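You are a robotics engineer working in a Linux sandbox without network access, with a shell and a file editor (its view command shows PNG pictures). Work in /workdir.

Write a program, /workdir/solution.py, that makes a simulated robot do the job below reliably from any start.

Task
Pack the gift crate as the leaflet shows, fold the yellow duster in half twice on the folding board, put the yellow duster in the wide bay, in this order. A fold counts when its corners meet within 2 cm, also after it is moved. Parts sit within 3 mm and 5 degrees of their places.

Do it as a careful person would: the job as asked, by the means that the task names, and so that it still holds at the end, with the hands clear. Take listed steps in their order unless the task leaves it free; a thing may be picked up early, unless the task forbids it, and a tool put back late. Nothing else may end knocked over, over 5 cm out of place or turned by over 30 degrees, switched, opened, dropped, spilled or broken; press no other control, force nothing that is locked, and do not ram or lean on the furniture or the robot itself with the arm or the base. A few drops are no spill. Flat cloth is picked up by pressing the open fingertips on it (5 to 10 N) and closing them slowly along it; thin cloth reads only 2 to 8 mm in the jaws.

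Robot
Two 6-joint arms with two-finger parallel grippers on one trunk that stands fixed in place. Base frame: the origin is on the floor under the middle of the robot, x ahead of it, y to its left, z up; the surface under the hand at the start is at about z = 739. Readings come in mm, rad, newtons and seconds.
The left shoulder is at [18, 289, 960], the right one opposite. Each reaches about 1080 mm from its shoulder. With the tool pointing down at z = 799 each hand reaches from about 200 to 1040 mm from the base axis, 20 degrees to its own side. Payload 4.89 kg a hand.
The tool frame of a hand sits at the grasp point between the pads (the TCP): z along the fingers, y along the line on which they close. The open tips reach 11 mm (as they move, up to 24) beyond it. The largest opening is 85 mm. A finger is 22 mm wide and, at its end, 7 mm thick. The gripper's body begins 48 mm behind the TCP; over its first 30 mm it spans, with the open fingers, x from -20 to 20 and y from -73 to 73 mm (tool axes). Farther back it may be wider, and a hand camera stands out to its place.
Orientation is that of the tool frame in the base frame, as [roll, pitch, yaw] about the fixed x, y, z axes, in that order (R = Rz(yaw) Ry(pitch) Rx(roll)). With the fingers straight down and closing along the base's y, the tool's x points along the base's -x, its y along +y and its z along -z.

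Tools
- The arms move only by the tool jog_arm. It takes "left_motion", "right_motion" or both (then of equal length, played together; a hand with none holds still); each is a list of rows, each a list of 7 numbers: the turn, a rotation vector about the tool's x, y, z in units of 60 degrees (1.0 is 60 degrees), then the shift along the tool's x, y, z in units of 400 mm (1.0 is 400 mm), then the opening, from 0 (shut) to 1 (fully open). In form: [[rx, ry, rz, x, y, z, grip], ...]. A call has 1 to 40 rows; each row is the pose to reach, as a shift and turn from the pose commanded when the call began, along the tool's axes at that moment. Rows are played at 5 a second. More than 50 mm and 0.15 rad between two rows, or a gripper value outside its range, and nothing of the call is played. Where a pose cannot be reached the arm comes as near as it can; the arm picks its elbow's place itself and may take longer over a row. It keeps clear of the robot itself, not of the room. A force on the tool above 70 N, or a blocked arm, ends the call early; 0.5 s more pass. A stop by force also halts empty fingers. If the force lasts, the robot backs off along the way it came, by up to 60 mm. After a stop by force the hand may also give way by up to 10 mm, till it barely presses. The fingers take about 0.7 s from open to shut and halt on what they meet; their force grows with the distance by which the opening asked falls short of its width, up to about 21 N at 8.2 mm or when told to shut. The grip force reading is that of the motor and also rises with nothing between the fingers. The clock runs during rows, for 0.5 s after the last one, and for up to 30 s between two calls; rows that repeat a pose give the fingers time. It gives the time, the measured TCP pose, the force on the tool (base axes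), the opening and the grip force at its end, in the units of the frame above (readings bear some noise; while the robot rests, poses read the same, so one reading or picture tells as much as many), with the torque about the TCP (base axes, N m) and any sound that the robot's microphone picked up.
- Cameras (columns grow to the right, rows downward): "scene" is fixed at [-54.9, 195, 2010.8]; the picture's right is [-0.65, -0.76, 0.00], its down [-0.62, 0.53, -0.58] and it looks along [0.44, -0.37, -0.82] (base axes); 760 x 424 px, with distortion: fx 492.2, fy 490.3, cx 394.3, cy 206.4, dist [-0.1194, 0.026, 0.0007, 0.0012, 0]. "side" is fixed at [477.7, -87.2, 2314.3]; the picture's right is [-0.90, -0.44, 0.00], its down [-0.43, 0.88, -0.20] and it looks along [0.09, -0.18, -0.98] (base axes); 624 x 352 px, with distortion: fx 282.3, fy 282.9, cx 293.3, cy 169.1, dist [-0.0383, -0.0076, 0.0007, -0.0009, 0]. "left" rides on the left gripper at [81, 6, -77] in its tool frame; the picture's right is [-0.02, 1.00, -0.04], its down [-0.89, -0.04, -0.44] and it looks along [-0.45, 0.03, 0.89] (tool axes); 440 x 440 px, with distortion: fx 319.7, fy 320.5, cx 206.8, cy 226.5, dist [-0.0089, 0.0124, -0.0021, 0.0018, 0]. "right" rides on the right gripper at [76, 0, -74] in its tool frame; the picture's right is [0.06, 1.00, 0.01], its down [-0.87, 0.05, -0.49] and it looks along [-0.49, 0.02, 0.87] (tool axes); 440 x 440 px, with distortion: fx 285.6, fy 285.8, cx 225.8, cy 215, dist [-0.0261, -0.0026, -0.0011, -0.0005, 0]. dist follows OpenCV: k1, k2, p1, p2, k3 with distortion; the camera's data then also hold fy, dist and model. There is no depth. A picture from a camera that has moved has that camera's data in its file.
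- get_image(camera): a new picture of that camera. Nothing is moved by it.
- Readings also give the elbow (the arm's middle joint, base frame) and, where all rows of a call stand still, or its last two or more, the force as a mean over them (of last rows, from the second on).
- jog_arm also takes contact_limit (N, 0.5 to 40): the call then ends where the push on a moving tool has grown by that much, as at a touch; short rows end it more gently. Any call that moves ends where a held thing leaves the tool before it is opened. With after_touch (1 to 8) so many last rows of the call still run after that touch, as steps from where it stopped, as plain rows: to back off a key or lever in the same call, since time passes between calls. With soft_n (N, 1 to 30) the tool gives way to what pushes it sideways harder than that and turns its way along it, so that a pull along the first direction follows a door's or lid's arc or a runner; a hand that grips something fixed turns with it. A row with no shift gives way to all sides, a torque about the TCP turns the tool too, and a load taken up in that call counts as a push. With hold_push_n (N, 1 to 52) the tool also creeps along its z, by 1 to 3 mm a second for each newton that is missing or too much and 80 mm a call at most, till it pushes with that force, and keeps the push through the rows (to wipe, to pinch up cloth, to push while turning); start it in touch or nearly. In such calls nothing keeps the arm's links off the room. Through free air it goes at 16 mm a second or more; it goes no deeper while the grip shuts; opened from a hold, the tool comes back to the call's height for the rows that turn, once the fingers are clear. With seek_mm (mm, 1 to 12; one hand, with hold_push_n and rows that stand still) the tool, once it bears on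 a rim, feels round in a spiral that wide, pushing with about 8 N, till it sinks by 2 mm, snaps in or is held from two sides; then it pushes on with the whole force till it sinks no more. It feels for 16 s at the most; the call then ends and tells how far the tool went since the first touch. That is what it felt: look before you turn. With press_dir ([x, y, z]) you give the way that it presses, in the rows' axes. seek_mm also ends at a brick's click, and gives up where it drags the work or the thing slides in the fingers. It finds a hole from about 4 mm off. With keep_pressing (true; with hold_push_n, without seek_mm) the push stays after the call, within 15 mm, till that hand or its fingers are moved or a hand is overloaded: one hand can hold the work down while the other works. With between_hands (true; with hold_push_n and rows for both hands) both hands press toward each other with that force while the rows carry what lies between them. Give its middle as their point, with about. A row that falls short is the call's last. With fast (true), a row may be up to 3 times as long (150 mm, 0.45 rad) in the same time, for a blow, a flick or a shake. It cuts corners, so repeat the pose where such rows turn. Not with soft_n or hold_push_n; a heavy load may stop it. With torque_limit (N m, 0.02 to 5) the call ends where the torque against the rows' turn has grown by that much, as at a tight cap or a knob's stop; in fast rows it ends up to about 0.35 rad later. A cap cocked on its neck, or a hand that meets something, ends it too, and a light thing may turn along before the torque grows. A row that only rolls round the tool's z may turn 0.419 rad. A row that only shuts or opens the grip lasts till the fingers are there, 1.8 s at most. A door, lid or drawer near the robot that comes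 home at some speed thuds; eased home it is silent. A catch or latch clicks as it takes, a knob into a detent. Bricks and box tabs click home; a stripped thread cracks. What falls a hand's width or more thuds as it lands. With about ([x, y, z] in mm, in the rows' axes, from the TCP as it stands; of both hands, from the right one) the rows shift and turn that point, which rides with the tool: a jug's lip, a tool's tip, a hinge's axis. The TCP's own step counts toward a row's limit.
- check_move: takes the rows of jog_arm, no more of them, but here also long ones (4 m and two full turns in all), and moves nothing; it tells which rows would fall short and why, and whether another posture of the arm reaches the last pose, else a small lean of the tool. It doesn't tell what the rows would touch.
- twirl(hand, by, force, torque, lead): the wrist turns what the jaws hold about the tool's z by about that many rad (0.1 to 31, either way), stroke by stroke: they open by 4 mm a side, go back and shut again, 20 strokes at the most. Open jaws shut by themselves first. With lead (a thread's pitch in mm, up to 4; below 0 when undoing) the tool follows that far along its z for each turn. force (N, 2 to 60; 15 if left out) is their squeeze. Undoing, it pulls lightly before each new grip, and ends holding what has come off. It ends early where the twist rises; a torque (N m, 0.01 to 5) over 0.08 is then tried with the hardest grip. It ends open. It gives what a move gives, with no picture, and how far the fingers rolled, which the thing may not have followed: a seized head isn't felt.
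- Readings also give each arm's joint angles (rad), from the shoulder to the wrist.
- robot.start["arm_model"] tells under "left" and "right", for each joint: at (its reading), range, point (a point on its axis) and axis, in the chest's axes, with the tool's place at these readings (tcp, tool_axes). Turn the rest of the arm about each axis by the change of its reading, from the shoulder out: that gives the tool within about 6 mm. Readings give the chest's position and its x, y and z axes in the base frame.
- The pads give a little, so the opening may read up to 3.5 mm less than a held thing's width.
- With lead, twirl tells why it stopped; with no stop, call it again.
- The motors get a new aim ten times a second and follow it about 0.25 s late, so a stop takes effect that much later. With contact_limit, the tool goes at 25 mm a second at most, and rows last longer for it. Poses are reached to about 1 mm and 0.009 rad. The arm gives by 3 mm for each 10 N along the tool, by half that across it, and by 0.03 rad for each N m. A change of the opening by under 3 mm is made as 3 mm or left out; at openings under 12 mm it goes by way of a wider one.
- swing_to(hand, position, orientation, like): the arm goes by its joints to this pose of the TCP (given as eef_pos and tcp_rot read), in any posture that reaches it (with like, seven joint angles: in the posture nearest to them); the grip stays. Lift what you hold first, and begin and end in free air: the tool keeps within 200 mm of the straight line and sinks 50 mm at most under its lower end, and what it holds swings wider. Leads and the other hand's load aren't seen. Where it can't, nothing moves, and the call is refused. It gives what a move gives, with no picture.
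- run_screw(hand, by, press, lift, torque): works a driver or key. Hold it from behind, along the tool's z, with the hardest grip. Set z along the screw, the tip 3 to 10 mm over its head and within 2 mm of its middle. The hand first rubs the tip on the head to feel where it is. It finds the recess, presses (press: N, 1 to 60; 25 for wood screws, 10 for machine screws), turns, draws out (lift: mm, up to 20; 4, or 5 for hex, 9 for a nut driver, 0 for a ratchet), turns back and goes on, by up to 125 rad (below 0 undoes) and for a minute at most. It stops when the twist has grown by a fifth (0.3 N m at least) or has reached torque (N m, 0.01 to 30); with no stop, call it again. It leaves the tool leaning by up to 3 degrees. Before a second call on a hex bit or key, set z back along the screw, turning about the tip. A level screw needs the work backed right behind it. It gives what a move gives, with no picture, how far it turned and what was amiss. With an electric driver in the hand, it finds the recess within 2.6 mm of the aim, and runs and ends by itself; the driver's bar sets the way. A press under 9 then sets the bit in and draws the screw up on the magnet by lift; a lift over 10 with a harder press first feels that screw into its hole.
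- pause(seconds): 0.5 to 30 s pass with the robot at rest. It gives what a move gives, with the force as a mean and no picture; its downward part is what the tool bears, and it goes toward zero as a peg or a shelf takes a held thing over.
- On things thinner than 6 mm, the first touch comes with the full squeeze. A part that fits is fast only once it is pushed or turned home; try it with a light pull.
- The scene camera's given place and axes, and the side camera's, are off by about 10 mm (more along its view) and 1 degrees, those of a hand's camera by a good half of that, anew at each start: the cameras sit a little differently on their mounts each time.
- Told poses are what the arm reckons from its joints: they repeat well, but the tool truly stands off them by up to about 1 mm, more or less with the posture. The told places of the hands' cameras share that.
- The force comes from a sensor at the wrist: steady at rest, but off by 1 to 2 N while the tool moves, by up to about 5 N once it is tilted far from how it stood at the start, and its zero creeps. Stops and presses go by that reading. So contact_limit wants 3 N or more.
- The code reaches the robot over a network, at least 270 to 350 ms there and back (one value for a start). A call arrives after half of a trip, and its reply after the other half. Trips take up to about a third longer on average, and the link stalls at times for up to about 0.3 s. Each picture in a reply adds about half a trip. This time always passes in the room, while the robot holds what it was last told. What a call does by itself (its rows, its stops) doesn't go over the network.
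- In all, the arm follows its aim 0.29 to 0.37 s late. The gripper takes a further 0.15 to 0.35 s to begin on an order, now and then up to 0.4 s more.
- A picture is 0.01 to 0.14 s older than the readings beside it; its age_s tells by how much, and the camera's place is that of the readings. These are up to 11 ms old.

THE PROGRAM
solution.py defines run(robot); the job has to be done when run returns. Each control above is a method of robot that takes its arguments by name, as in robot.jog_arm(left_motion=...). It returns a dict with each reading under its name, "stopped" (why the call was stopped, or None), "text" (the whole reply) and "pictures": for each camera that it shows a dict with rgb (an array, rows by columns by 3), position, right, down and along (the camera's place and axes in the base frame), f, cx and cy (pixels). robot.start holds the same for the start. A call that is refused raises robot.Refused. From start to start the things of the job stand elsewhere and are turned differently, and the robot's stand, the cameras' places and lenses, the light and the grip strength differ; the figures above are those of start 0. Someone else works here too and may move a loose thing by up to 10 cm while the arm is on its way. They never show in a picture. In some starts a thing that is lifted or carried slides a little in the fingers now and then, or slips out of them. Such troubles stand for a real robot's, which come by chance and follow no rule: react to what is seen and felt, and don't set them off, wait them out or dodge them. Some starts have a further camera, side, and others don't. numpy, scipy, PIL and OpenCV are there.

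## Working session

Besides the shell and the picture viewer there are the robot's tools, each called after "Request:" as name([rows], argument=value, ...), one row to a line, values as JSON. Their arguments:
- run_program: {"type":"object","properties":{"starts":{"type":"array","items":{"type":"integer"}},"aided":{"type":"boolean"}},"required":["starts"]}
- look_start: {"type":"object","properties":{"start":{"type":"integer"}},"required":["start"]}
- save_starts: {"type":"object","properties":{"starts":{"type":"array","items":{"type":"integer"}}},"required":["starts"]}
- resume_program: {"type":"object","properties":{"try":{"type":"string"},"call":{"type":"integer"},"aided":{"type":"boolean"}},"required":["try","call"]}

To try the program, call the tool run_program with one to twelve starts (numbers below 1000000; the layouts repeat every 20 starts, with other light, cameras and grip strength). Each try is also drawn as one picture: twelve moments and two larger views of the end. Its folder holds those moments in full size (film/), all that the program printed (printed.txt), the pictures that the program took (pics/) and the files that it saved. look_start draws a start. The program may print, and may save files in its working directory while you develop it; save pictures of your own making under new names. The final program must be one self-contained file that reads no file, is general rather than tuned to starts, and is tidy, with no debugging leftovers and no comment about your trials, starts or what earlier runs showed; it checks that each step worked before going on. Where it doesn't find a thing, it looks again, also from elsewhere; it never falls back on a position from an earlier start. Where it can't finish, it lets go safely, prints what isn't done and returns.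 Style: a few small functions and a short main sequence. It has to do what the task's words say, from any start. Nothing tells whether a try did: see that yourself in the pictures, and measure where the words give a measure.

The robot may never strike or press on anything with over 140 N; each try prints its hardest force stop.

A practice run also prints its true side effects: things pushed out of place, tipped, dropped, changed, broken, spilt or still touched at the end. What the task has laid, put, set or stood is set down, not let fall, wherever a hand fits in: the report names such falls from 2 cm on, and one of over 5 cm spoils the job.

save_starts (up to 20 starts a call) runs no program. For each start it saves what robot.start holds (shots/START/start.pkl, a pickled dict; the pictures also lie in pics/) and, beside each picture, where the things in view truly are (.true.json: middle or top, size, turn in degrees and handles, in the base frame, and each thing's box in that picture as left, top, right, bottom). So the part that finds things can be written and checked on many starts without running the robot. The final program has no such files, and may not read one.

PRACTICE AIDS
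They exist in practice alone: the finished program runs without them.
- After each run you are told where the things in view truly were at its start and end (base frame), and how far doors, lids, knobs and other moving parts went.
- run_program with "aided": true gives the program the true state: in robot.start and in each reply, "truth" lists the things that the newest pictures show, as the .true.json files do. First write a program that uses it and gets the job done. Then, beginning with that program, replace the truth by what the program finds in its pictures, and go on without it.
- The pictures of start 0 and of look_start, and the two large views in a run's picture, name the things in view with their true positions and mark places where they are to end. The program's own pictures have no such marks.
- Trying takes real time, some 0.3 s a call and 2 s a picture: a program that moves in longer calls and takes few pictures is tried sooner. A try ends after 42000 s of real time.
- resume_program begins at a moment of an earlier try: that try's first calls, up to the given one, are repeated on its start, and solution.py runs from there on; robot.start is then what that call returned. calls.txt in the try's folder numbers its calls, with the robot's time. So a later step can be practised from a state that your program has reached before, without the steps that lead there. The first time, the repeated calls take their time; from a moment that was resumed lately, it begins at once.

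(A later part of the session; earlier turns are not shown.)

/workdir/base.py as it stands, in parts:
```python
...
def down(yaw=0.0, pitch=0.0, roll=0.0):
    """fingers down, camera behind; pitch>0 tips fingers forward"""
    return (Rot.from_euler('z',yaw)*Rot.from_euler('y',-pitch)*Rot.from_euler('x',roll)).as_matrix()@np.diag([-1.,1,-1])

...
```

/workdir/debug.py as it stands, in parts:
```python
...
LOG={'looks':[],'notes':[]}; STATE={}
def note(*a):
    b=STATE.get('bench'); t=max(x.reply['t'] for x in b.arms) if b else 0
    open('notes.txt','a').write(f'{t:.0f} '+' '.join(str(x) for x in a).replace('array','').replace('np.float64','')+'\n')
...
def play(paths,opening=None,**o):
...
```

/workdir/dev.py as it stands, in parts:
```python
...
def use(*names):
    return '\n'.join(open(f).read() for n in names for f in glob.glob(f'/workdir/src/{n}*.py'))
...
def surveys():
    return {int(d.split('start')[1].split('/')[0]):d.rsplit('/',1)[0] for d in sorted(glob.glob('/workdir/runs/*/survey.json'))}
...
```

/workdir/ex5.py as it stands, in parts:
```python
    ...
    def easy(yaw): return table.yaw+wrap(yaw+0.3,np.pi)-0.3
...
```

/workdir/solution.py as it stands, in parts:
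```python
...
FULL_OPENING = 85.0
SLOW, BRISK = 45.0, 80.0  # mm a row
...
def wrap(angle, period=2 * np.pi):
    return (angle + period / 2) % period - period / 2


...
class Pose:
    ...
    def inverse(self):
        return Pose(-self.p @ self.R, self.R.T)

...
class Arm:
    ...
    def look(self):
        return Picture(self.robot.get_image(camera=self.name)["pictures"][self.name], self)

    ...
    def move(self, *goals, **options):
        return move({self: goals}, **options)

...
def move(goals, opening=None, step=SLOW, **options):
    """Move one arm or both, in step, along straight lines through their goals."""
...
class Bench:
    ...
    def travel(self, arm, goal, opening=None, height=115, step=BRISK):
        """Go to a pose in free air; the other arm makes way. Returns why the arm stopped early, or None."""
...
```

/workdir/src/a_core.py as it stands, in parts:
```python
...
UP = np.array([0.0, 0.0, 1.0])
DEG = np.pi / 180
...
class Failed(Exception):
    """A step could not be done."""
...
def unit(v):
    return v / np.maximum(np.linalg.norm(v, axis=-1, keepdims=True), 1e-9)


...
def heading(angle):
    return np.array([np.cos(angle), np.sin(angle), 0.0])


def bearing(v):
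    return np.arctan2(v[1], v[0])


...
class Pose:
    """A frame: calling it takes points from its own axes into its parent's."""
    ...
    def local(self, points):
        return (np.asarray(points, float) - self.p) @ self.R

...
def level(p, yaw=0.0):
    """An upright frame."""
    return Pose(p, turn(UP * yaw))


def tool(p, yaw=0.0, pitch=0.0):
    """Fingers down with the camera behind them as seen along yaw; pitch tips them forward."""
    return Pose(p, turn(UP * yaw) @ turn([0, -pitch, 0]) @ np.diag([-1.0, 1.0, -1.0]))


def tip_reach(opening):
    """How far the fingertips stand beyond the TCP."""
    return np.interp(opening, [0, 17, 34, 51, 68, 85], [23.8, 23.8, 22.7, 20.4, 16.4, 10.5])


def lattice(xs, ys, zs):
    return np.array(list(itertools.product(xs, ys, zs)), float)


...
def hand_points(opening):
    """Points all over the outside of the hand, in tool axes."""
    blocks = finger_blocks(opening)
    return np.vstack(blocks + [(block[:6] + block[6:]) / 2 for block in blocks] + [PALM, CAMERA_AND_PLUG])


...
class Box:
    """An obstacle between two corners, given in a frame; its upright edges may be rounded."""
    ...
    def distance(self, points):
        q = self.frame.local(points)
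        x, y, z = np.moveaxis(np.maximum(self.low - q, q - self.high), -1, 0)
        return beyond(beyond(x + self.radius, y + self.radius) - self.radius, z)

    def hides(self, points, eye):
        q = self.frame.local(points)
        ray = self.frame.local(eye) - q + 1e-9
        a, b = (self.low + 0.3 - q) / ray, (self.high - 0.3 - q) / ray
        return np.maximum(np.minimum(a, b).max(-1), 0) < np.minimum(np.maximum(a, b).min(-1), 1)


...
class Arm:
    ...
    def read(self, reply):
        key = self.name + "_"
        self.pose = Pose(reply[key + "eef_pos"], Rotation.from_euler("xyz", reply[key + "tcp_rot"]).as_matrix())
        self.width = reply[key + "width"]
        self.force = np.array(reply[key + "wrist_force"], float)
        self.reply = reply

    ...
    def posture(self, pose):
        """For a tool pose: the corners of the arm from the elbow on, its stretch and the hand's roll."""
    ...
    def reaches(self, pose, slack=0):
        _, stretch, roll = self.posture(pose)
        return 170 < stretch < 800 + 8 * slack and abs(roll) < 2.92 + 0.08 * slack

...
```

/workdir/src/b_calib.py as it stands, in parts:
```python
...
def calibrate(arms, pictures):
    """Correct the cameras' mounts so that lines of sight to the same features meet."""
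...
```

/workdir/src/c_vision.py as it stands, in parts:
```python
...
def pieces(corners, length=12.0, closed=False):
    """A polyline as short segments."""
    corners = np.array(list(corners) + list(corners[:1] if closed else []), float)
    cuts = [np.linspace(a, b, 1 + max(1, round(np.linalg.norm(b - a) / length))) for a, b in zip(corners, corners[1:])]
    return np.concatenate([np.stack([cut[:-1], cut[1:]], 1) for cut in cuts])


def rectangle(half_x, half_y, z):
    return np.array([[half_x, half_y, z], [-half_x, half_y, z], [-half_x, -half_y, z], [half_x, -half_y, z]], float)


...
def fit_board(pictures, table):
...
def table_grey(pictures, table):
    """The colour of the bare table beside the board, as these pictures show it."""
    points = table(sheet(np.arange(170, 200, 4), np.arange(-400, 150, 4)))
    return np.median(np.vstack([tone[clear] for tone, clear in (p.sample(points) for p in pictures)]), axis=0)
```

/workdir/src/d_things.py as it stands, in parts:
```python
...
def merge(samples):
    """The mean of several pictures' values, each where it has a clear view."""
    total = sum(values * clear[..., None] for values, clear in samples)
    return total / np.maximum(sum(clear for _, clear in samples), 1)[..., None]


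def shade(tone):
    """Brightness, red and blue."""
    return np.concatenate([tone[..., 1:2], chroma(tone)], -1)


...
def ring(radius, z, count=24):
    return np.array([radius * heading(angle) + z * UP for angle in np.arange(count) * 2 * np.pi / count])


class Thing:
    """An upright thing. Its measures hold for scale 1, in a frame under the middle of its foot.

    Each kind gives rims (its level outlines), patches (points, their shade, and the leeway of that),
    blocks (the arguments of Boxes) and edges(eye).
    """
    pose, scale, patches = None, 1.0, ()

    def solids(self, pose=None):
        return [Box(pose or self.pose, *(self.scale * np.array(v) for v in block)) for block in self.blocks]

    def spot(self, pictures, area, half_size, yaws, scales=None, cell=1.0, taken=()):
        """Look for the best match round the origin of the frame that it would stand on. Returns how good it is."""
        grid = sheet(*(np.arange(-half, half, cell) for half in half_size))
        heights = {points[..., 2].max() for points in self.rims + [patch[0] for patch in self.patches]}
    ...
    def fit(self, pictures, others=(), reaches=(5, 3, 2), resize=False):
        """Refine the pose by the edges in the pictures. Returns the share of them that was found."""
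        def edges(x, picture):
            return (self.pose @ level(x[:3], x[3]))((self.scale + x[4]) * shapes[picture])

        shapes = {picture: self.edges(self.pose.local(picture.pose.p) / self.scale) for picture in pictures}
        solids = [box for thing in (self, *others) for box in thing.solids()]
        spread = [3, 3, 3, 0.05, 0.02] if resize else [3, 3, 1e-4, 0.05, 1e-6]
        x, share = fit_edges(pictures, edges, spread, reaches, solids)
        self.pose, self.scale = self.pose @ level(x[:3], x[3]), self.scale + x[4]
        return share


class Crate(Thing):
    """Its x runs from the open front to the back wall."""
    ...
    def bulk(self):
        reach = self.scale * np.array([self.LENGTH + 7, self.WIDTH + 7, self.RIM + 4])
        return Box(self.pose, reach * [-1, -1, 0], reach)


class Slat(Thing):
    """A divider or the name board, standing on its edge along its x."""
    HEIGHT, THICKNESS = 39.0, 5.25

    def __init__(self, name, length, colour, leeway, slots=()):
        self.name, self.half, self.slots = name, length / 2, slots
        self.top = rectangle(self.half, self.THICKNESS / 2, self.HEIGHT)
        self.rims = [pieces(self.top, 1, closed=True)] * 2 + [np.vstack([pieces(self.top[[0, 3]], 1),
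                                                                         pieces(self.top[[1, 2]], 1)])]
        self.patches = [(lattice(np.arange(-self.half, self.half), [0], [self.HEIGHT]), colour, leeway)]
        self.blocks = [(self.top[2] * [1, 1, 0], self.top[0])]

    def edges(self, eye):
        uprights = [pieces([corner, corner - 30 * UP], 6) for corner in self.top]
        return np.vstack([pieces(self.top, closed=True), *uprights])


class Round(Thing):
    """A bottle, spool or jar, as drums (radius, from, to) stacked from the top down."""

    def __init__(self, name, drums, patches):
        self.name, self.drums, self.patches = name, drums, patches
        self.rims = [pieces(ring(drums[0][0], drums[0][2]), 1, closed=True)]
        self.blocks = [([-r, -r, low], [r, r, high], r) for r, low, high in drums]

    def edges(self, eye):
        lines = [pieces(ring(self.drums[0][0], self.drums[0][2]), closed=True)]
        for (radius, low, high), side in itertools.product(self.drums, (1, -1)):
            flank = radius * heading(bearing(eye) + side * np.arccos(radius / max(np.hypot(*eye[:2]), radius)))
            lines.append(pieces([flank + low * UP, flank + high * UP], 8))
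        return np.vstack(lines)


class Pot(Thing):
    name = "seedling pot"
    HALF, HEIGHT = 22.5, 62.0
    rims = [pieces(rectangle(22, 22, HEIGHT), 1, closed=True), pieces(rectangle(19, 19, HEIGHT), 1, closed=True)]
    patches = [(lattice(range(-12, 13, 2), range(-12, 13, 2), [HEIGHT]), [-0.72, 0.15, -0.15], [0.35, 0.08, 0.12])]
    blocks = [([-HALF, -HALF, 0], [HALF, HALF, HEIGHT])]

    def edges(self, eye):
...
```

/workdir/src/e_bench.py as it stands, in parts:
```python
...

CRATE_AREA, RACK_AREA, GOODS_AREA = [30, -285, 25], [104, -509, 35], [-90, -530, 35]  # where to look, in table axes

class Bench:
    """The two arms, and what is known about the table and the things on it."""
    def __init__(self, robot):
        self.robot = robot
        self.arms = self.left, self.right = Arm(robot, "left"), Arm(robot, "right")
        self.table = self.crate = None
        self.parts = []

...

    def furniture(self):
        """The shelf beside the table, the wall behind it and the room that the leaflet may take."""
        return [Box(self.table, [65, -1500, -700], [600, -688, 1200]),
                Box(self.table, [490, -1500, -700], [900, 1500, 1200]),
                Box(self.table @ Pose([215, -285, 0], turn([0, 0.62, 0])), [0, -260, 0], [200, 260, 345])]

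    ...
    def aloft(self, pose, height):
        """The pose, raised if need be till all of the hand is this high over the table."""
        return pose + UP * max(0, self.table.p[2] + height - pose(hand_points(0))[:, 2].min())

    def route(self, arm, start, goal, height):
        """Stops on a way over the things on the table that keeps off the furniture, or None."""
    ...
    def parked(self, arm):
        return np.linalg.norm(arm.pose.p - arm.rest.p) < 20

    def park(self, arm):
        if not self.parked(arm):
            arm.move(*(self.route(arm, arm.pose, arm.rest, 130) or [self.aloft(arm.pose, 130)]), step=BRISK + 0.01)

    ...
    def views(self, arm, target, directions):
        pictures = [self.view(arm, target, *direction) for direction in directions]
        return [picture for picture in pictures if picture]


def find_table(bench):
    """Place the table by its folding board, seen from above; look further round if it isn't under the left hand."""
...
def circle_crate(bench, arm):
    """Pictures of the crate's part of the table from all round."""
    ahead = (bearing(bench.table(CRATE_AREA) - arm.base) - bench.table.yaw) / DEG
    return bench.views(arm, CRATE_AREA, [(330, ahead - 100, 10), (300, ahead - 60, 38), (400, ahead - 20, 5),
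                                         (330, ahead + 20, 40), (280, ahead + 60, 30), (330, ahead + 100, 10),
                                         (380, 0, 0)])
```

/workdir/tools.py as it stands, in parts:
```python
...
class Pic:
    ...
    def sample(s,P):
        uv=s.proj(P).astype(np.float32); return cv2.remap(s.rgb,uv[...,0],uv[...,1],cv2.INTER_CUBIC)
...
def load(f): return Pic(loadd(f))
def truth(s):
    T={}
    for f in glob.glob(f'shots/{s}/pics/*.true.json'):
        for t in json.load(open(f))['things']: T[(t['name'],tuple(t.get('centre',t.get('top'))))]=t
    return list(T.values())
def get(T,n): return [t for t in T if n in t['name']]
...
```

```bash
cd /workdir && python3 - <<'E'
s=open('src/d_things.py').read()
s=s[:s.index('class Slat')]+'''class Slat(Thing):
    """A divider or the name board, standing on its edge along its x. Slots open downward."""
    height, width = 39.0, 5.25

    def __init__(self, name, length, colour, leeway, slots=()):
        self.name, self.slots = name, slots
        self.turns, self.grip_turns = (0,) if slots else (0, 180), (0, 180)
        self.hold = [31.5 if slots else 0, 0, 29]
        self.top = rectangle(length / 2, self.width / 2, self.height)
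        outline = pieces(self.top, 1, closed=True)
        self.rims = [outline, outline, np.vstack([pieces(self.top[[0, 3]], 1), pieces(self.top[[1, 2]], 1)])]
        self.patches = [(lattice(np.arange(-length / 2, length / 2), [0], [self.height]), colour, leeway)]
        self.blocks = [(self.top[2] * [1, 1, 0], self.top[0])]

    def edges(self, eye):
        uprights = [pieces([corner, corner - 30 * UP], 6) for corner in self.top]
        return np.vstack([pieces(self.top, closed=True), *uprights])

    def slot_contrast(self, pictures, others):
        """How much more its face shows slots where they should be than where they would be if it were turned round."""
        samples = []
        for picture in pictures:
            eye = unit(self.pose.local(picture.pose.p))[1]
            xs = np.add.outer(np.outer([1, -1], self.slots), [-5.5, 0, 5.5]).ravel()
            points = self.pose(self.scale * lattice(xs, [np.sign(eye) * 3], range(9, 18))).reshape(len(xs), -1, 3)
            tone, clear = picture.sample(points)
            for box in (box for other in others for box in other.solids()):
                clear &= ~box.hides(points, picture.pose.p)
            samples.append((tone - picture.owner.grey, clear & (abs(eye) > 0.3)))
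        beside, at, beyond_it = np.moveaxis(shade(merge(samples)).mean(1).reshape(2, -1, 3, 3), 2, 0)
        depth = ((at - beside) * (at - beyond_it)).sum((1, 2))
        return depth[0] - depth[1]


class Round(Thing):
    """A bottle, spool or jar, as drums (radius, from, to) stacked from the top down."""
    turns = grip_turns = range(0, 360, 15)

    def __init__(self, name, drums, patches):
        self.name, self.drums, self.patches = name, drums, patches
        radius, _, self.height = drums[0]
        self.width, self.hold = 2 * radius, [0, 0, self.height - 7]
        self.rims = [pieces(ring(radius, self.height), 1, closed=True)]
        self.blocks = [([-r, -r, low], [r, r, high], r) for r, low, high in drums]

    def edges(self, eye):
        lines = [pieces(ring(self.width / 2, self.height), closed=True)]
        for (radius, low, high), side in itertools.product(self.drums, (1, -1)):
            flank = radius * heading(bearing(eye) + side * np.arccos(radius / max(np.hypot(*eye[:2]), radius)))
            lines.append(pieces([flank + low * UP, flank + high * UP], 8))
        return np.vstack(lines)


class Pot(Thing):
    """A square pot that narrows toward its foot; its corners stand a little above its rim."""
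    name = "seedling pot"
    turns = grip_turns = range(0, 360, 90)
    height, width, hold = 62.0, 43.5, [0, 0, 53]
    rims = [pieces(rectangle(half, half, 57.5), 1, closed=True) for half in (21.6, 18.2)]
    patches = [(ring(9, 57.5), [-0.72, 0.15, -0.15], [0.4, 0.08, 0.12])]
    blocks = [([-22, -22, 45], [22, 22, 62]), ([-17, -17, 0], [17, 17, 45])]

    def edges(self, eye):
        rim = [pieces([[half, -12, 57.5], [half, 12, 57.5]], 6) for half in (21.6, 18.2)]
        side = np.vstack(rim + [pieces([[17.5, 17.5, 5], [21.4, 21.4, 55]], 10)])
        return np.vstack([level([0, 0, 0], angle * DEG)(side) for angle in self.turns])


def kit():
    """The parts in the leaflet's order, each with its place in the crate: x, y and turn in degrees."""
    long = ("long divider", 165, [0.22, 0.06, -0.08], [0.35, 0.07, 0.12])
    short = ("short divider", 123, [-0.24, 0.21, -0.2], [0.35, 0.09, 0.15], (-53.7, 3.8))
    bottle = [(11.05, 70, 86.8), (18.3, 0, 55)]
    feed = [(ring(6, 86.8), [0.65, 0, 0.05], [0.35, 0.08, 0.15]), (ring(16, 57), [-0.2, -0.3, -0.1], [0.6, 0.2, 0.2])]
    oil = [(ring(6, 86.8), [-0.43, 0, 0.08], [0.4, 0.08, 0.13]), (ring(16, 57), [-0.7, 0.25, -0.15], [0.4, 0.15, 0.2])]
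    spool = [(ring(14, 62.6), [0.32, 0.17, -0.26], [0.35, 0.09, 0.16])]
    wax = [(ring(14, 60.7), [0.38, 0.19, -0.85], [0.35, 0.12, 0.3])]
    return {Slat(*long): (88.3, 0, 90), Slat(*long): (30.7, 0, 90),
            Slat(*short): (84.4, 27.8, 0), Slat(*short): (84.4, -27.8, 0),
            Round("twine spool", [(20.75, 0, 62.6)], spool): (117.3, 0, 0),
            Round("feed bottle", bottle, feed): (117.3, 55.5, 0),
            Round("oil bottle", bottle, oil): (117.3, -55.5, 0),
            Pot(): (59.5, 55.5, 0), Pot(): (59.5, -55.5, 0),
            Round("wax jar", [(21.65, 0, 60.7)], wax): (59.5, 0, 0),
            Slat("name board", 165, [-0.6, 0.72, 0], [0.35, 0.2, 0.3]): (-141.5, 0, 90)}
'''
s=s.replace("solids = [box for thing in (self, *others) for box in thing.solids()]","solids = self.solids()[self.hollow:] + [box for other in others for box in other.solids()]")
s=s.replace("pose, scale, patches = None, 1.0, ()","pose, scale, patches, hollow = None, 1.0, (), 0").replace('''    height, width, hold = 62.0''','''    hollow = 1
    height, width, hold = 62.0''').replace("blocks (the arguments of Boxes) and edges(eye).","blocks (the arguments of Boxes; so many of them are hollow) and edges(eye). A part also gives its height,\n    the point to hold it by, its width there, and the turns in degrees at which it can be gripped and at which it fits.")
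open('src/d_things.py','w').write(s)
E
cat > src/f_pack.py <<'E'


# ---------------------------------------------------------------- finding the parts

CLEAR_MATCH = 0.33
RACK_FLOOR = 5.0


def find_crate(bench, pictures):
    crate = Crate()
    area, yaws, scales = bench.table @ level([-10, -285, 0]), np.arange(-24, 25, 1.5), np.arange(0.9, 1.15, 0.02)
    crate.spot(pictures[::2], area, (290, 220), yaws, scales, cell=2)
    scales = crate.scale + np.arange(-0.02, 0.021, 0.008)
    if crate.spot(pictures[1::2], crate.pose, (190, 120), np.arange(-1.5, 2, 0.5), scales) < CLEAR_MATCH:
        raise Failed("the crate is not to be seen")
    crate.fit(pictures, resize=True)
    return crate


def spot_part(bench, part, pictures):
    """Look for a part in pictures of the rack or the table. Tells whether it is there."""
    others = bench.others(part)
    taken = [bench.crate.bulk()] + [box for other in others for box in other.solids()]
    ground = bench.table + UP * (bench.crate.pose.p[2] - bench.table.p[2])
    if isinstance(part, Slat):
        area, half_size, yaws = level([*RACK_AREA[:2], RACK_FLOOR * part.scale]), (110, 135), range(82, 99)
    else:
        area, half_size, yaws = level([45, -515, 0]), (265, 185), range(0, 90, 4) if isinstance(part, Pot) else [0]
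    score = part.spot(pictures, ground @ area, half_size, yaws, taken=taken)
    note("spot", part.name, round(score, 2))
    if score < CLEAR_MATCH:
        part.pose = None
        return False
    part.fit(pictures, others)
    return True


def survey(bench):
    """Look all round, set the cameras right and find the crate and its parts."""
    pictures, around, rack = find_table(bench), {}, []
    bench.park(bench.right)
    for arm in bench.arms:
        around[arm] = circle_crate(bench, arm)
        pictures += around[arm] + bench.views(arm, LEAFLET_AREA, [(260, -arm.side * 20, 45)])
        rack += bench.views(arm, RACK_AREA, [(260, 0, 35), (260, -arm.side * 45, 20), (300, 0, 5)])
    goods = view_goods(bench, 0)
    calibrate(bench.arms, pictures + rack + goods)
    bench.table = fit_board(pictures[:9], bench.table)
    for arm in bench.arms:
        arm.grey = table_grey(around[arm], bench.table)
    bench.crate = find_crate(bench, around[bench.left] + around[bench.right])
    for part in bench.parts:
        part.scale = bench.crate.scale
        spot_part(bench, part, rack if isinstance(part, Slat) else goods)
    for part in bench.parts:
        if part.pose and isinstance(part, Slat) and part.slots:
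            face_right_way(bench, part, rack)


def view_goods(bench, turned):
    near = [(350, turned + yaw, slant) for yaw, slant in ((0, 0), (60, 20), (-60, 20), (0, 25))]
    far = [(350, turned - 30, 35), (350, turned, 45)]
    return bench.views(bench.right, GOODS_AREA, near) + bench.views(bench.right, [130, -610, 35], far)


def face_right_way(bench, slat, pictures):
    contrast = slat.slot_contrast(pictures, bench.others(slat))
    note("slots", round(contrast, 3))
    if contrast < 0:
        slat.pose = slat.pose @ level([0, 0, 0], np.pi)


def search(bench, part):
    """Find a part that is not where it was last seen."""
    for turned in (0, 25, -25):
        if isinstance(part, Slat):
            pictures = bench.views(bench.right, RACK_AREA, [(280, turned, 35), (280, turned + 45, 20), (320, 0, 5)])
        else:
            pictures = view_goods(bench, turned)
        if spot_part(bench, part, pictures):
            if isinstance(part, Slat) and part.slots:
                face_right_way(bench, part, pictures)
            return
    raise Failed(f"the {part.name} is not to be found")


def confirm(bench, part, picture):
    """Refine a part's pose in a close picture. Tells whether it is still there."""
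    others, before = bench.others(part), part.pose
    yaws = [0] if isinstance(part, Round) else range(-4, 5)
    away = Box(before, [-900, -900, -900], [900, 900, 900])
    score = part.spot([picture], before, np.abs(part.rims[0][:, 0, :2]).max(0) * part.scale + 10, yaws)
    share = part.fit([picture], others)
    note("confirm", part.name, round(score, 2), round(share, 2), before.local(part.pose.p), err(part))
    return score > CLEAR_MATCH


# ---------------------------------------------------------------- packing

def clearance(pose, opening, obstacles):
    """How far the hand stays from the obstacles on its way straight down to the pose."""
    points = pose(hand_points(opening)) + np.arange(0, 61, 12)[:, None, None] * UP
    return min(box.distance(points).min() for box in obstacles)


def hand_over_part(part, pitch):
    """The tool's pose in the frame of a part that it holds."""
    pose = tool(part.scale * np.array(part.hold), 0, pitch * DEG)
    return pose @ Pose([0, 0, 8 - tip_reach(part.scale * part.width)])


def best_stance(bench, arm, part, frames, pitch, opening):
    """Of several frames of the part, the one in which this grip is easiest, and how easy."""
    obstacles = [box for other in bench.others(part) for box in other.solids()]
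    stances = [(-np.inf, None)]
    for frame in frames:
        pose = frame @ hand_over_part(part, pitch)
        over = bench.aloft(pose, carrying_height(part))
        if arm.reaches(pose) and arm.reaches(over):
            room, gap = min(bench.room(arm, pose), bench.room(arm, over)), clearance(pose, opening, obstacles)
            if room > 22 and gap > 0:
                _, stretch, roll = arm.posture(pose)
                strain = abs(roll) + max(stretch - 760, 0) / 20
                stances.append((2 * min(gap, 5) + min(room, 60) / 10 - strain, frame))
    return max(stances, key=lambda stance: stance[0])


def carrying_height(part):
    return part.scale * (95 + part.hold[2]) + 5


def openings(part):
    """The jaws' opening to take a part and to let go of it."""
    width = part.scale * part.width
    return width + 16, max(width + 5, 15)


def plan_transfer(bench, part, goal, arms=None):
    """The arm and its poses to take the part and to set it at the goal, or None."""
    best = (-np.inf, None)
    for arm, pitch in itertools.product(arms or bench.arms, range(-40, 41, 10)):
        for grip_turns in [part.grip_turns] if len(part.turns) > 1 else zip(part.grip_turns):
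            frames = ([pose @ level([0, 0, 0], angle * DEG) for angle in grip_turns] for pose in (part.pose, goal))
            (ease, start), (more, end) = (best_stance(bench, arm, part, choice, pitch, opening)
                                          for choice, opening in zip(frames, openings(part)))
            ease += more - (pitch / 14) ** 2 - 2 * bench.parked(arm)
            if ease > best[0]:
                best = ease, (arm, start @ hand_over_part(part, pitch), end @ hand_over_part(part, pitch))
    return best[1]


def seat_of(bench, part):
    x, y, angle = bench.parts[part]
    return bench.crate.pose @ level(bench.crate.scale * np.array([x, y, Crate.FLOOR]), angle * DEG)
E
python3 - <<'E'
s=open('/workdir/src/e_bench.py').read()
s=s.replace("self.parts = []","self.parts = kit()").replace('''    def furniture(self):''','''    def others(self, part):
        return [thing for thing in (self.crate, *self.parts) if thing is not part and thing.pose]

    def furniture(self):''').replace("CRATE_AREA, RACK_AREA, GOODS_AREA = [30, -285, 25], [104, -509, 35], [-90, -530, 35]  # where to look, in table axes","CRATE_AREA, RACK_AREA = [30, -285, 25], [104, -509, 35]  # where to look, in table axes\nGOODS_AREA, LEAFLET_AREA = [-90, -530, 35], [300, -440, 95]")
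open('/workdir/src/e_bench.py','w').write(s)
E
cat > t_plan.py <<'E'
from dev import *
from tools import truth
exec(use('a_','b_','c_','d_','e_','f_','g_','h_'))
KEY={'long divider':'long pale','short divider':'short dark'}
def world(s):
    class Rb: start=pickle.load(open(f'shots/{s}/start.pkl','rb'))
    b=Bench(Rb); T=survey(s,globals())[2] if s in surveys() else truth(s); t=get(T,'folding')[0]; b.table=level(np.add(t['top'],[0,0,-5]),(t['yaw']+90)*DEG)
    for a in b.arms: a.pose=a.rest
    t=get(T,'crate')[0]; c=b.crate=Crate(); c.scale=t['size'][1]/302; c.pose=level([*t['centre'][:2],b.table.p[2]],(t['yaw']+90)*DEG); T=list(T)
    for p in b.parts:
        p.scale=c.scale; t=get(T,KEY.get(p.name,p.name))
        if t: t=t[0]; T.remove(t); p.pose=level([*t['centre'][:2],t['foot_top_z'][0]],t['yaw']*DEG)
    return b
if __name__=='__main__':
  for s in map(int,sys.argv[1:]):
    b=world(s); out=[]; t0=time.time()
    for p in b.parts:
        if p.pose is None: out.append('?'); p.pose=seat_of(b,p); continue
        r=plan_transfer(b,p,seat_of(b,p))
        if r:
            arm,a,e=r; ob=[x for o in b.others(p) for x in o.solids()]; h=carrying_height(p)
            ok=b.route(arm,a,e,h) and b.route(arm,arm.pose,a,115); arm.pose=b.aloft(e,115); b.other(arm).pose=b.other(arm).rest
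            out.append('%s%+d(%d,%d)%s'%(arm.name[0].upper(),round(np.arcsin(-a.R[2,0])/DEG),min(9,clearance(a,openings(p)[0],ob)),min(9,clearance(e,openings(p)[1],ob)),'' if ok else 'NOROUTE'))
        else: out.append('NONE-'+p.name[:4])
        p.pose=seat_of(b,p)
    print(s,*out,'%.0fs'%(time.time()-t0))
E
(python3 t_plan.py $(seq 0 9) > /tmp/a.txt & python3 t_plan.py $(seq 10 19) > /tmp/b.txt; wait); cat /tmp/a.txt /tmp/b.txt
```

```text
Traceback (most recent call last):
  File "/workdir/t_plan.py", line 16, in <module>
    b=world(s); out=[]; t0=time.time()
  File "/workdir/t_plan.py", line 7, in world
    b=Bench(Rb); T=survey(s,globals())[2] if s in surveys() else truth(s); t=get(T,'folding')[0]; b.table=level(np.add(t['top'],[0,0,-5]),(t['yaw']+90)*DEG)
                   ~~~~~~^^^^^^^^^^^^^
TypeError: survey() takes 1 positional argument but 2 were given
Traceback (most recent call last):
  File "/workdir/t_plan.py", line 16, in <module>
    b=world(s); out=[]; t0=time.time()
  File "/workdir/t_plan.py", line 7, in world
    b=Bench(Rb); T=survey(s,globals())[2] if s in surveys() else truth(s); t=get(T,'folding')[0]; b.table=level(np.add(t['top'],[0,0,-5]),(t['yaw']+90)*DEG)
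                   ~~~~~~^^^^^^^^^^^^^
TypeError: survey() takes 1 positional argument but 2 were given
```

```bash
cd /workdir && sed -i 's/^def survey(bench)/def take_stock(bench)/' src/f_pack.py && (python3 t_plan.py $(seq 0 9) > /tmp/a.txt & python3 t_plan.py $(seq 10 19) > /tmp/b.txt; wait); cat /tmp/a.txt /tmp/b.txt
```

```text
0 R-20(9,9) R-20(9,9) R-10(8,9) R-20(9,5) R+0(9,7) R+0(9,9) R+10(9,9) R+0(9,4) R+0(9,4) R+10(9,4) R+0(9,9) 6s
1 R+0(9,9) R-20(9,9) R+0(9,9) R-10(9,7) R+0(9,9) R+0(9,9) R+0(9,9) R+0(9,5) R+0(9,5) R+10(9,5) R-20(9,9) 6s
2 L+0(9,9) L+0(9,9) L+0(9,9) L+0(9,9) L+0(9,8) L+0(9,9) L+0(9,9) L+0(9,4) L+0(9,4) L+10(9,4) L+0(9,9) 7s
3 L+0(9,9) L+0(9,9) L+0(9,9) L+0(9,9) L+0(9,8) L+0(9,9) L+0(9,9) L+0(9,4) L+0(9,4) L+0(9,3) L+0(9,9) 8s
4 R-20(9,9) R-20(9,9) R-10(9,9) R-20(9,5) R+0(9,7) R+0(9,9) R+0(9,9) R+0(9,4) R+0(9,4) R+0(9,4) R+0(9,9) 7s
5 L+0(9,9) L+0(9,9) L+0(9,9) L+0(9,9) L+0(9,9) L+0(9,9) L+0(9,9) L+10(9,3) L+0(9,5) L+0(9,5) L+0(9,9) 7s
6 R-20(9,9) R-20(9,9) R+0(9,9) R-10(9,8) R+0(5,9) R+0(9,9) R+0(9,9) R+0(9,5) R+10(9,4) R+0(9,5) R+0(9,9) 7s
7 R-10(9,9) R-20(9,9) R-10(9,9) R-10(9,7) R+0(9,8) R+10(9,9) R+0(9,9) R+0(9,5) R+0(9,5) R+0(9,4) R+0(9,9) 6s
8 L+0(9,9) L+0(9,9) L+0(9,9) L+0(9,9) L+0(5,9) L+0(9,9) L+0(9,9) L+0(9,6) L+0(9,6) L+0(9,6) L+0(9,9) 7s
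9 L+0(9,9) L+10(9,9) L+0(9,9) L+0(9,9) L+0(9,9) L+0(9,9) L+0(9,9) L+0(6,4) L+0(9,4) L+10(9,4) L+0(9,9) 7s
10 L+0(9,9) L+10(9,9) L+0(9,9) L+0(9,9) L+0(5,9) L+0(9,9) L+10(9,9) L+10(9,3) L+0(9,5) L+0(9,5) L+0(9,9) 8s
11 R-20(9,9) R-20(9,9) R+0(9,9) R-10(9,8) R+0(9,8) R+40(9,9) R+0(9,9) R+0(9,5) R-10(9,3) R+0(9,5) R+0(9,9) 7s
12 L+0(9,9) L+0(9,9) L+0(9,9) L+0(9,9) L+0(9,9) L+0(9,9) L+0(9,9) L+0(9,4) L+0(9,4) L+10(6,4) L+0(9,9) 7s
13 L+0(9,9) L+0(9,9) L+0(9,9) L+0(9,9) L+0(9,9) L+0(9,9) L+0(9,9) L+0(9,5) L+0(9,5) L+0(9,4) L+0(9,9) 7s
14 L+10(9,9) L+0(9,9) L+0(9,9) L-10(9,9) L+0(9,9) L+0(9,9) L+0(9,9) L+0(9,5) L+0(9,5) L+0(9,5) L+0(9,9) 7s
15 R-20(9,9) R+0(9,9) R-10(9,9) R-10(9,9) R+0(9,9) R+20(9,9) R+0(9,9) R+0(9,5) R+0(7,5) R+0(9,5) R-10(9,9) 7s
16 R-20(9,9) R-20(9,9) R+0(9,9) R+0(9,9) R+0(9,8) R+0(9,9) R+40(9,9) R+0(9,5) R+0(9,5) R+0(9,4) R-20(9,9) 7s
17 R-20(9,9) R-10(9,9) R+0(9,9) R-10(9,6) R+0(9,7) R+0(9,9) R+0(9,9) R+0(7,4) R+0(9,4) R+10(9,4) R+0(9,9) 6s
18 L+10(9,9) L+10(9,9) L+0(9,9) L+0(9,9) L+0(6,9) L+0(9,9) L+0(9,9) L+20(9,2) L+0(9,6) L+0(9,6) L+0(9,9) 7s
19 R-20(9,9) R-10(9,9) R+0(9,9) R-10(9,7) R+0(8,7) R+0(9,9) R+0(9,9) R+10(9,3) R+0(9,4) R+10(9,4) R+0(9,9) 7s
```

```bash
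cd /workdir && python3 - <<'E'
s=open('src/f_pack.py').read()
s=s.replace("    away = Box(before, [-900, -900, -900], [900, 900, 900])\n","").replace("hand_over_part","grip_on")
s+='''

def pick_up(bench, part, arm, grip):
    """Take the part with the grip that is given in its frame. Tells whether the jaws hold it."""
    stopped = arm.move(part.pose @ grip, step=5, contact_limit=7)
    if not stopped:
        arm.move(arm.pose, opening=0)
    note("grip", stopped, arm.width, round(part.scale * part.width, 1), inhand(part, arm, grip))
    if stopped or abs(arm.width + 0.5 - part.scale * part.width) > 3:
        withdraw(bench, arm, openings(part)[0])
        return False
    arm.move(arm.pose + 20 * UP, step=8)
    return True


def withdraw(bench, arm, opening):
    arm.move(arm.pose, opening=opening)
    arm.move(arm.pose, arm.pose + 25 * UP, step=12)
    arm.move(bench.aloft(arm.pose, 105), opening=FULL_OPENING)


def lower(bench, part, arm, pose):
    """Lower the part till it bears. Returns how far above the pose that was."""
    if isinstance(part, Slat):
        rim = part.scale * (Crate.RIM - Crate.FLOOR)
        sway = np.sin(np.arange(19) * np.pi / 3) * np.linspace(0.8, 1.8, 19) * SWAY
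        stopped = arm.play([pose @ Pose([0, y, 0]) + z * UP for y, z in zip(sway, rim + np.linspace(1.5, -5, 19))], contact_limit=12)
        note("mouth", stopped, arm.force, arm.reply[arm.name + "_torque"])
    else:
        arm.move(pose + 8 * UP, step=5, contact_limit=6)
    arm.move(pose + -3 * UP, step=3, contact_limit=8 if isinstance(part, Slat) else 5)
    return arm.pose.p[2] - pose.p[2]


def transfer(bench, part):
    """Take the part from where it was last seen and set it in its place."""
    plan = plan_transfer(bench, part, seat_of(bench, part))
    if plan is None:
        raise Failed(f"no hand gets at the {part.name}")
    arm, start, end = plan
    grip, seated = part.pose.inverse() @ start, bench.crate.pose.inverse() @ end
    note("PLAN", part.name, arm.name, round(np.arcsin(-start.R[2, 0]) / DEG))
    bench.travel(arm, bench.aloft(start, 105), FULL_OPENING)
    if not confirm(bench, part, arm.look()):
        return False
    arm.move(arm.pose, opening=openings(part)[0])
    if not pick_up(bench, part, arm, grip):
        return False
    bench.travel(arm, bench.aloft(end, carrying_height(part)), None, carrying_height(part), SLOW)
    for height in (Crate.RIM - Crate.FLOOR + 8, None):
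        part.pose = arm.pose @ grip.inverse()
        picture = arm.look()
        note("held", arm.width, inhand(part, arm, grip))
        if arm.width < 2:
            return False
        confirm(bench, bench.crate, picture)
        if height:
            arm.move(bench.crate.pose @ seated + part.scale * height * UP, step=20)
    above = lower(bench, part, arm, bench.crate.pose @ seated)
    note("down", round(above, 1), arm.force, inhand(part, arm, grip))
    part.pose = bench.crate.pose @ seated @ grip.inverse()
    withdraw(bench, arm, openings(part)[1])
    picture = arm.look()
    confirm(bench, bench.crate, picture)
    there = confirm(bench, part, picture)
    note("SET", part.name, seat_of(bench, part).local(part.pose.p), seat_err(part))
    return there


def pack(bench, part):
    for _ in range(3):
        if part.pose is None:
            search(bench, part)
        if transfer(bench, part):
            return
        part.pose = None
    raise Failed(f"the {part.name} does not go in")
'''
open('src/f_pack.py','w').write(s)
E
cat >> debug.py <<'E'
def _truth():
    b=STATE['bench']; r=max((a.reply for a in b.arms),key=lambda r:r['t']); l=LOG['looks'][-1]
    return (l['truth'] if l['t']>=r['t'] else r.get('truth')) or []
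def _near(part,p):
    T=[t for t in _truth() if {'long divider':'long pale','short divider':'short dark'}.get(part.name,part.name) in t['name']]
    return min(T,key=lambda t:np.linalg.norm(t['centre']-p)) if T else None
def _off(part,F):
    h=(part.RIM if isinstance(part,Crate) else part.height)*part.scale/2; t=_near(part,F([0,0,h]))
    if not t: return 'unseen'
    return '(%.1f %.1f %.1f y%.0f t%d)'%(*(F.local(t['centre'])-[0,0,h]),wrap(t['yaw']-F.yaw/DEG,90)*(not isinstance(part,Round)),t['tilt'])
def err(part): return _off(part,part.pose)
def inhand(part,arm,grip): return _off(part,arm.pose@grip.inverse())
def seat_err(part):
    b=STATE['bench']; t=_near(b.crate,b.crate.pose.p)
    return _off(part,seat_of(b,part)+np.r_[t['centre'][:2]-b.crate.pose.p[:2],0]) if t else 'no crate'
def guarded(f):
    def run(robot):
        try: f(robot)
        except Exception:
            import traceback; note('CRASH',traceback.format_exc()[-700:])
    return run
E
cat > ex11.py <<'E'

@guarded
def run(robot):
    global SWAY
    b=Bench(robot); take_stock(b); SWAY=int(abs(robot.start['left_eef_pos'][0])*10)%2; note('SWAY',SWAY,b.crate.scale,err(b.crate))
    for part in b.parts: pack(b,part)
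E
cat src/*.py debug.py ex11.py > solution.py; python3 -c "import solution"
```

```text
(no output)
```

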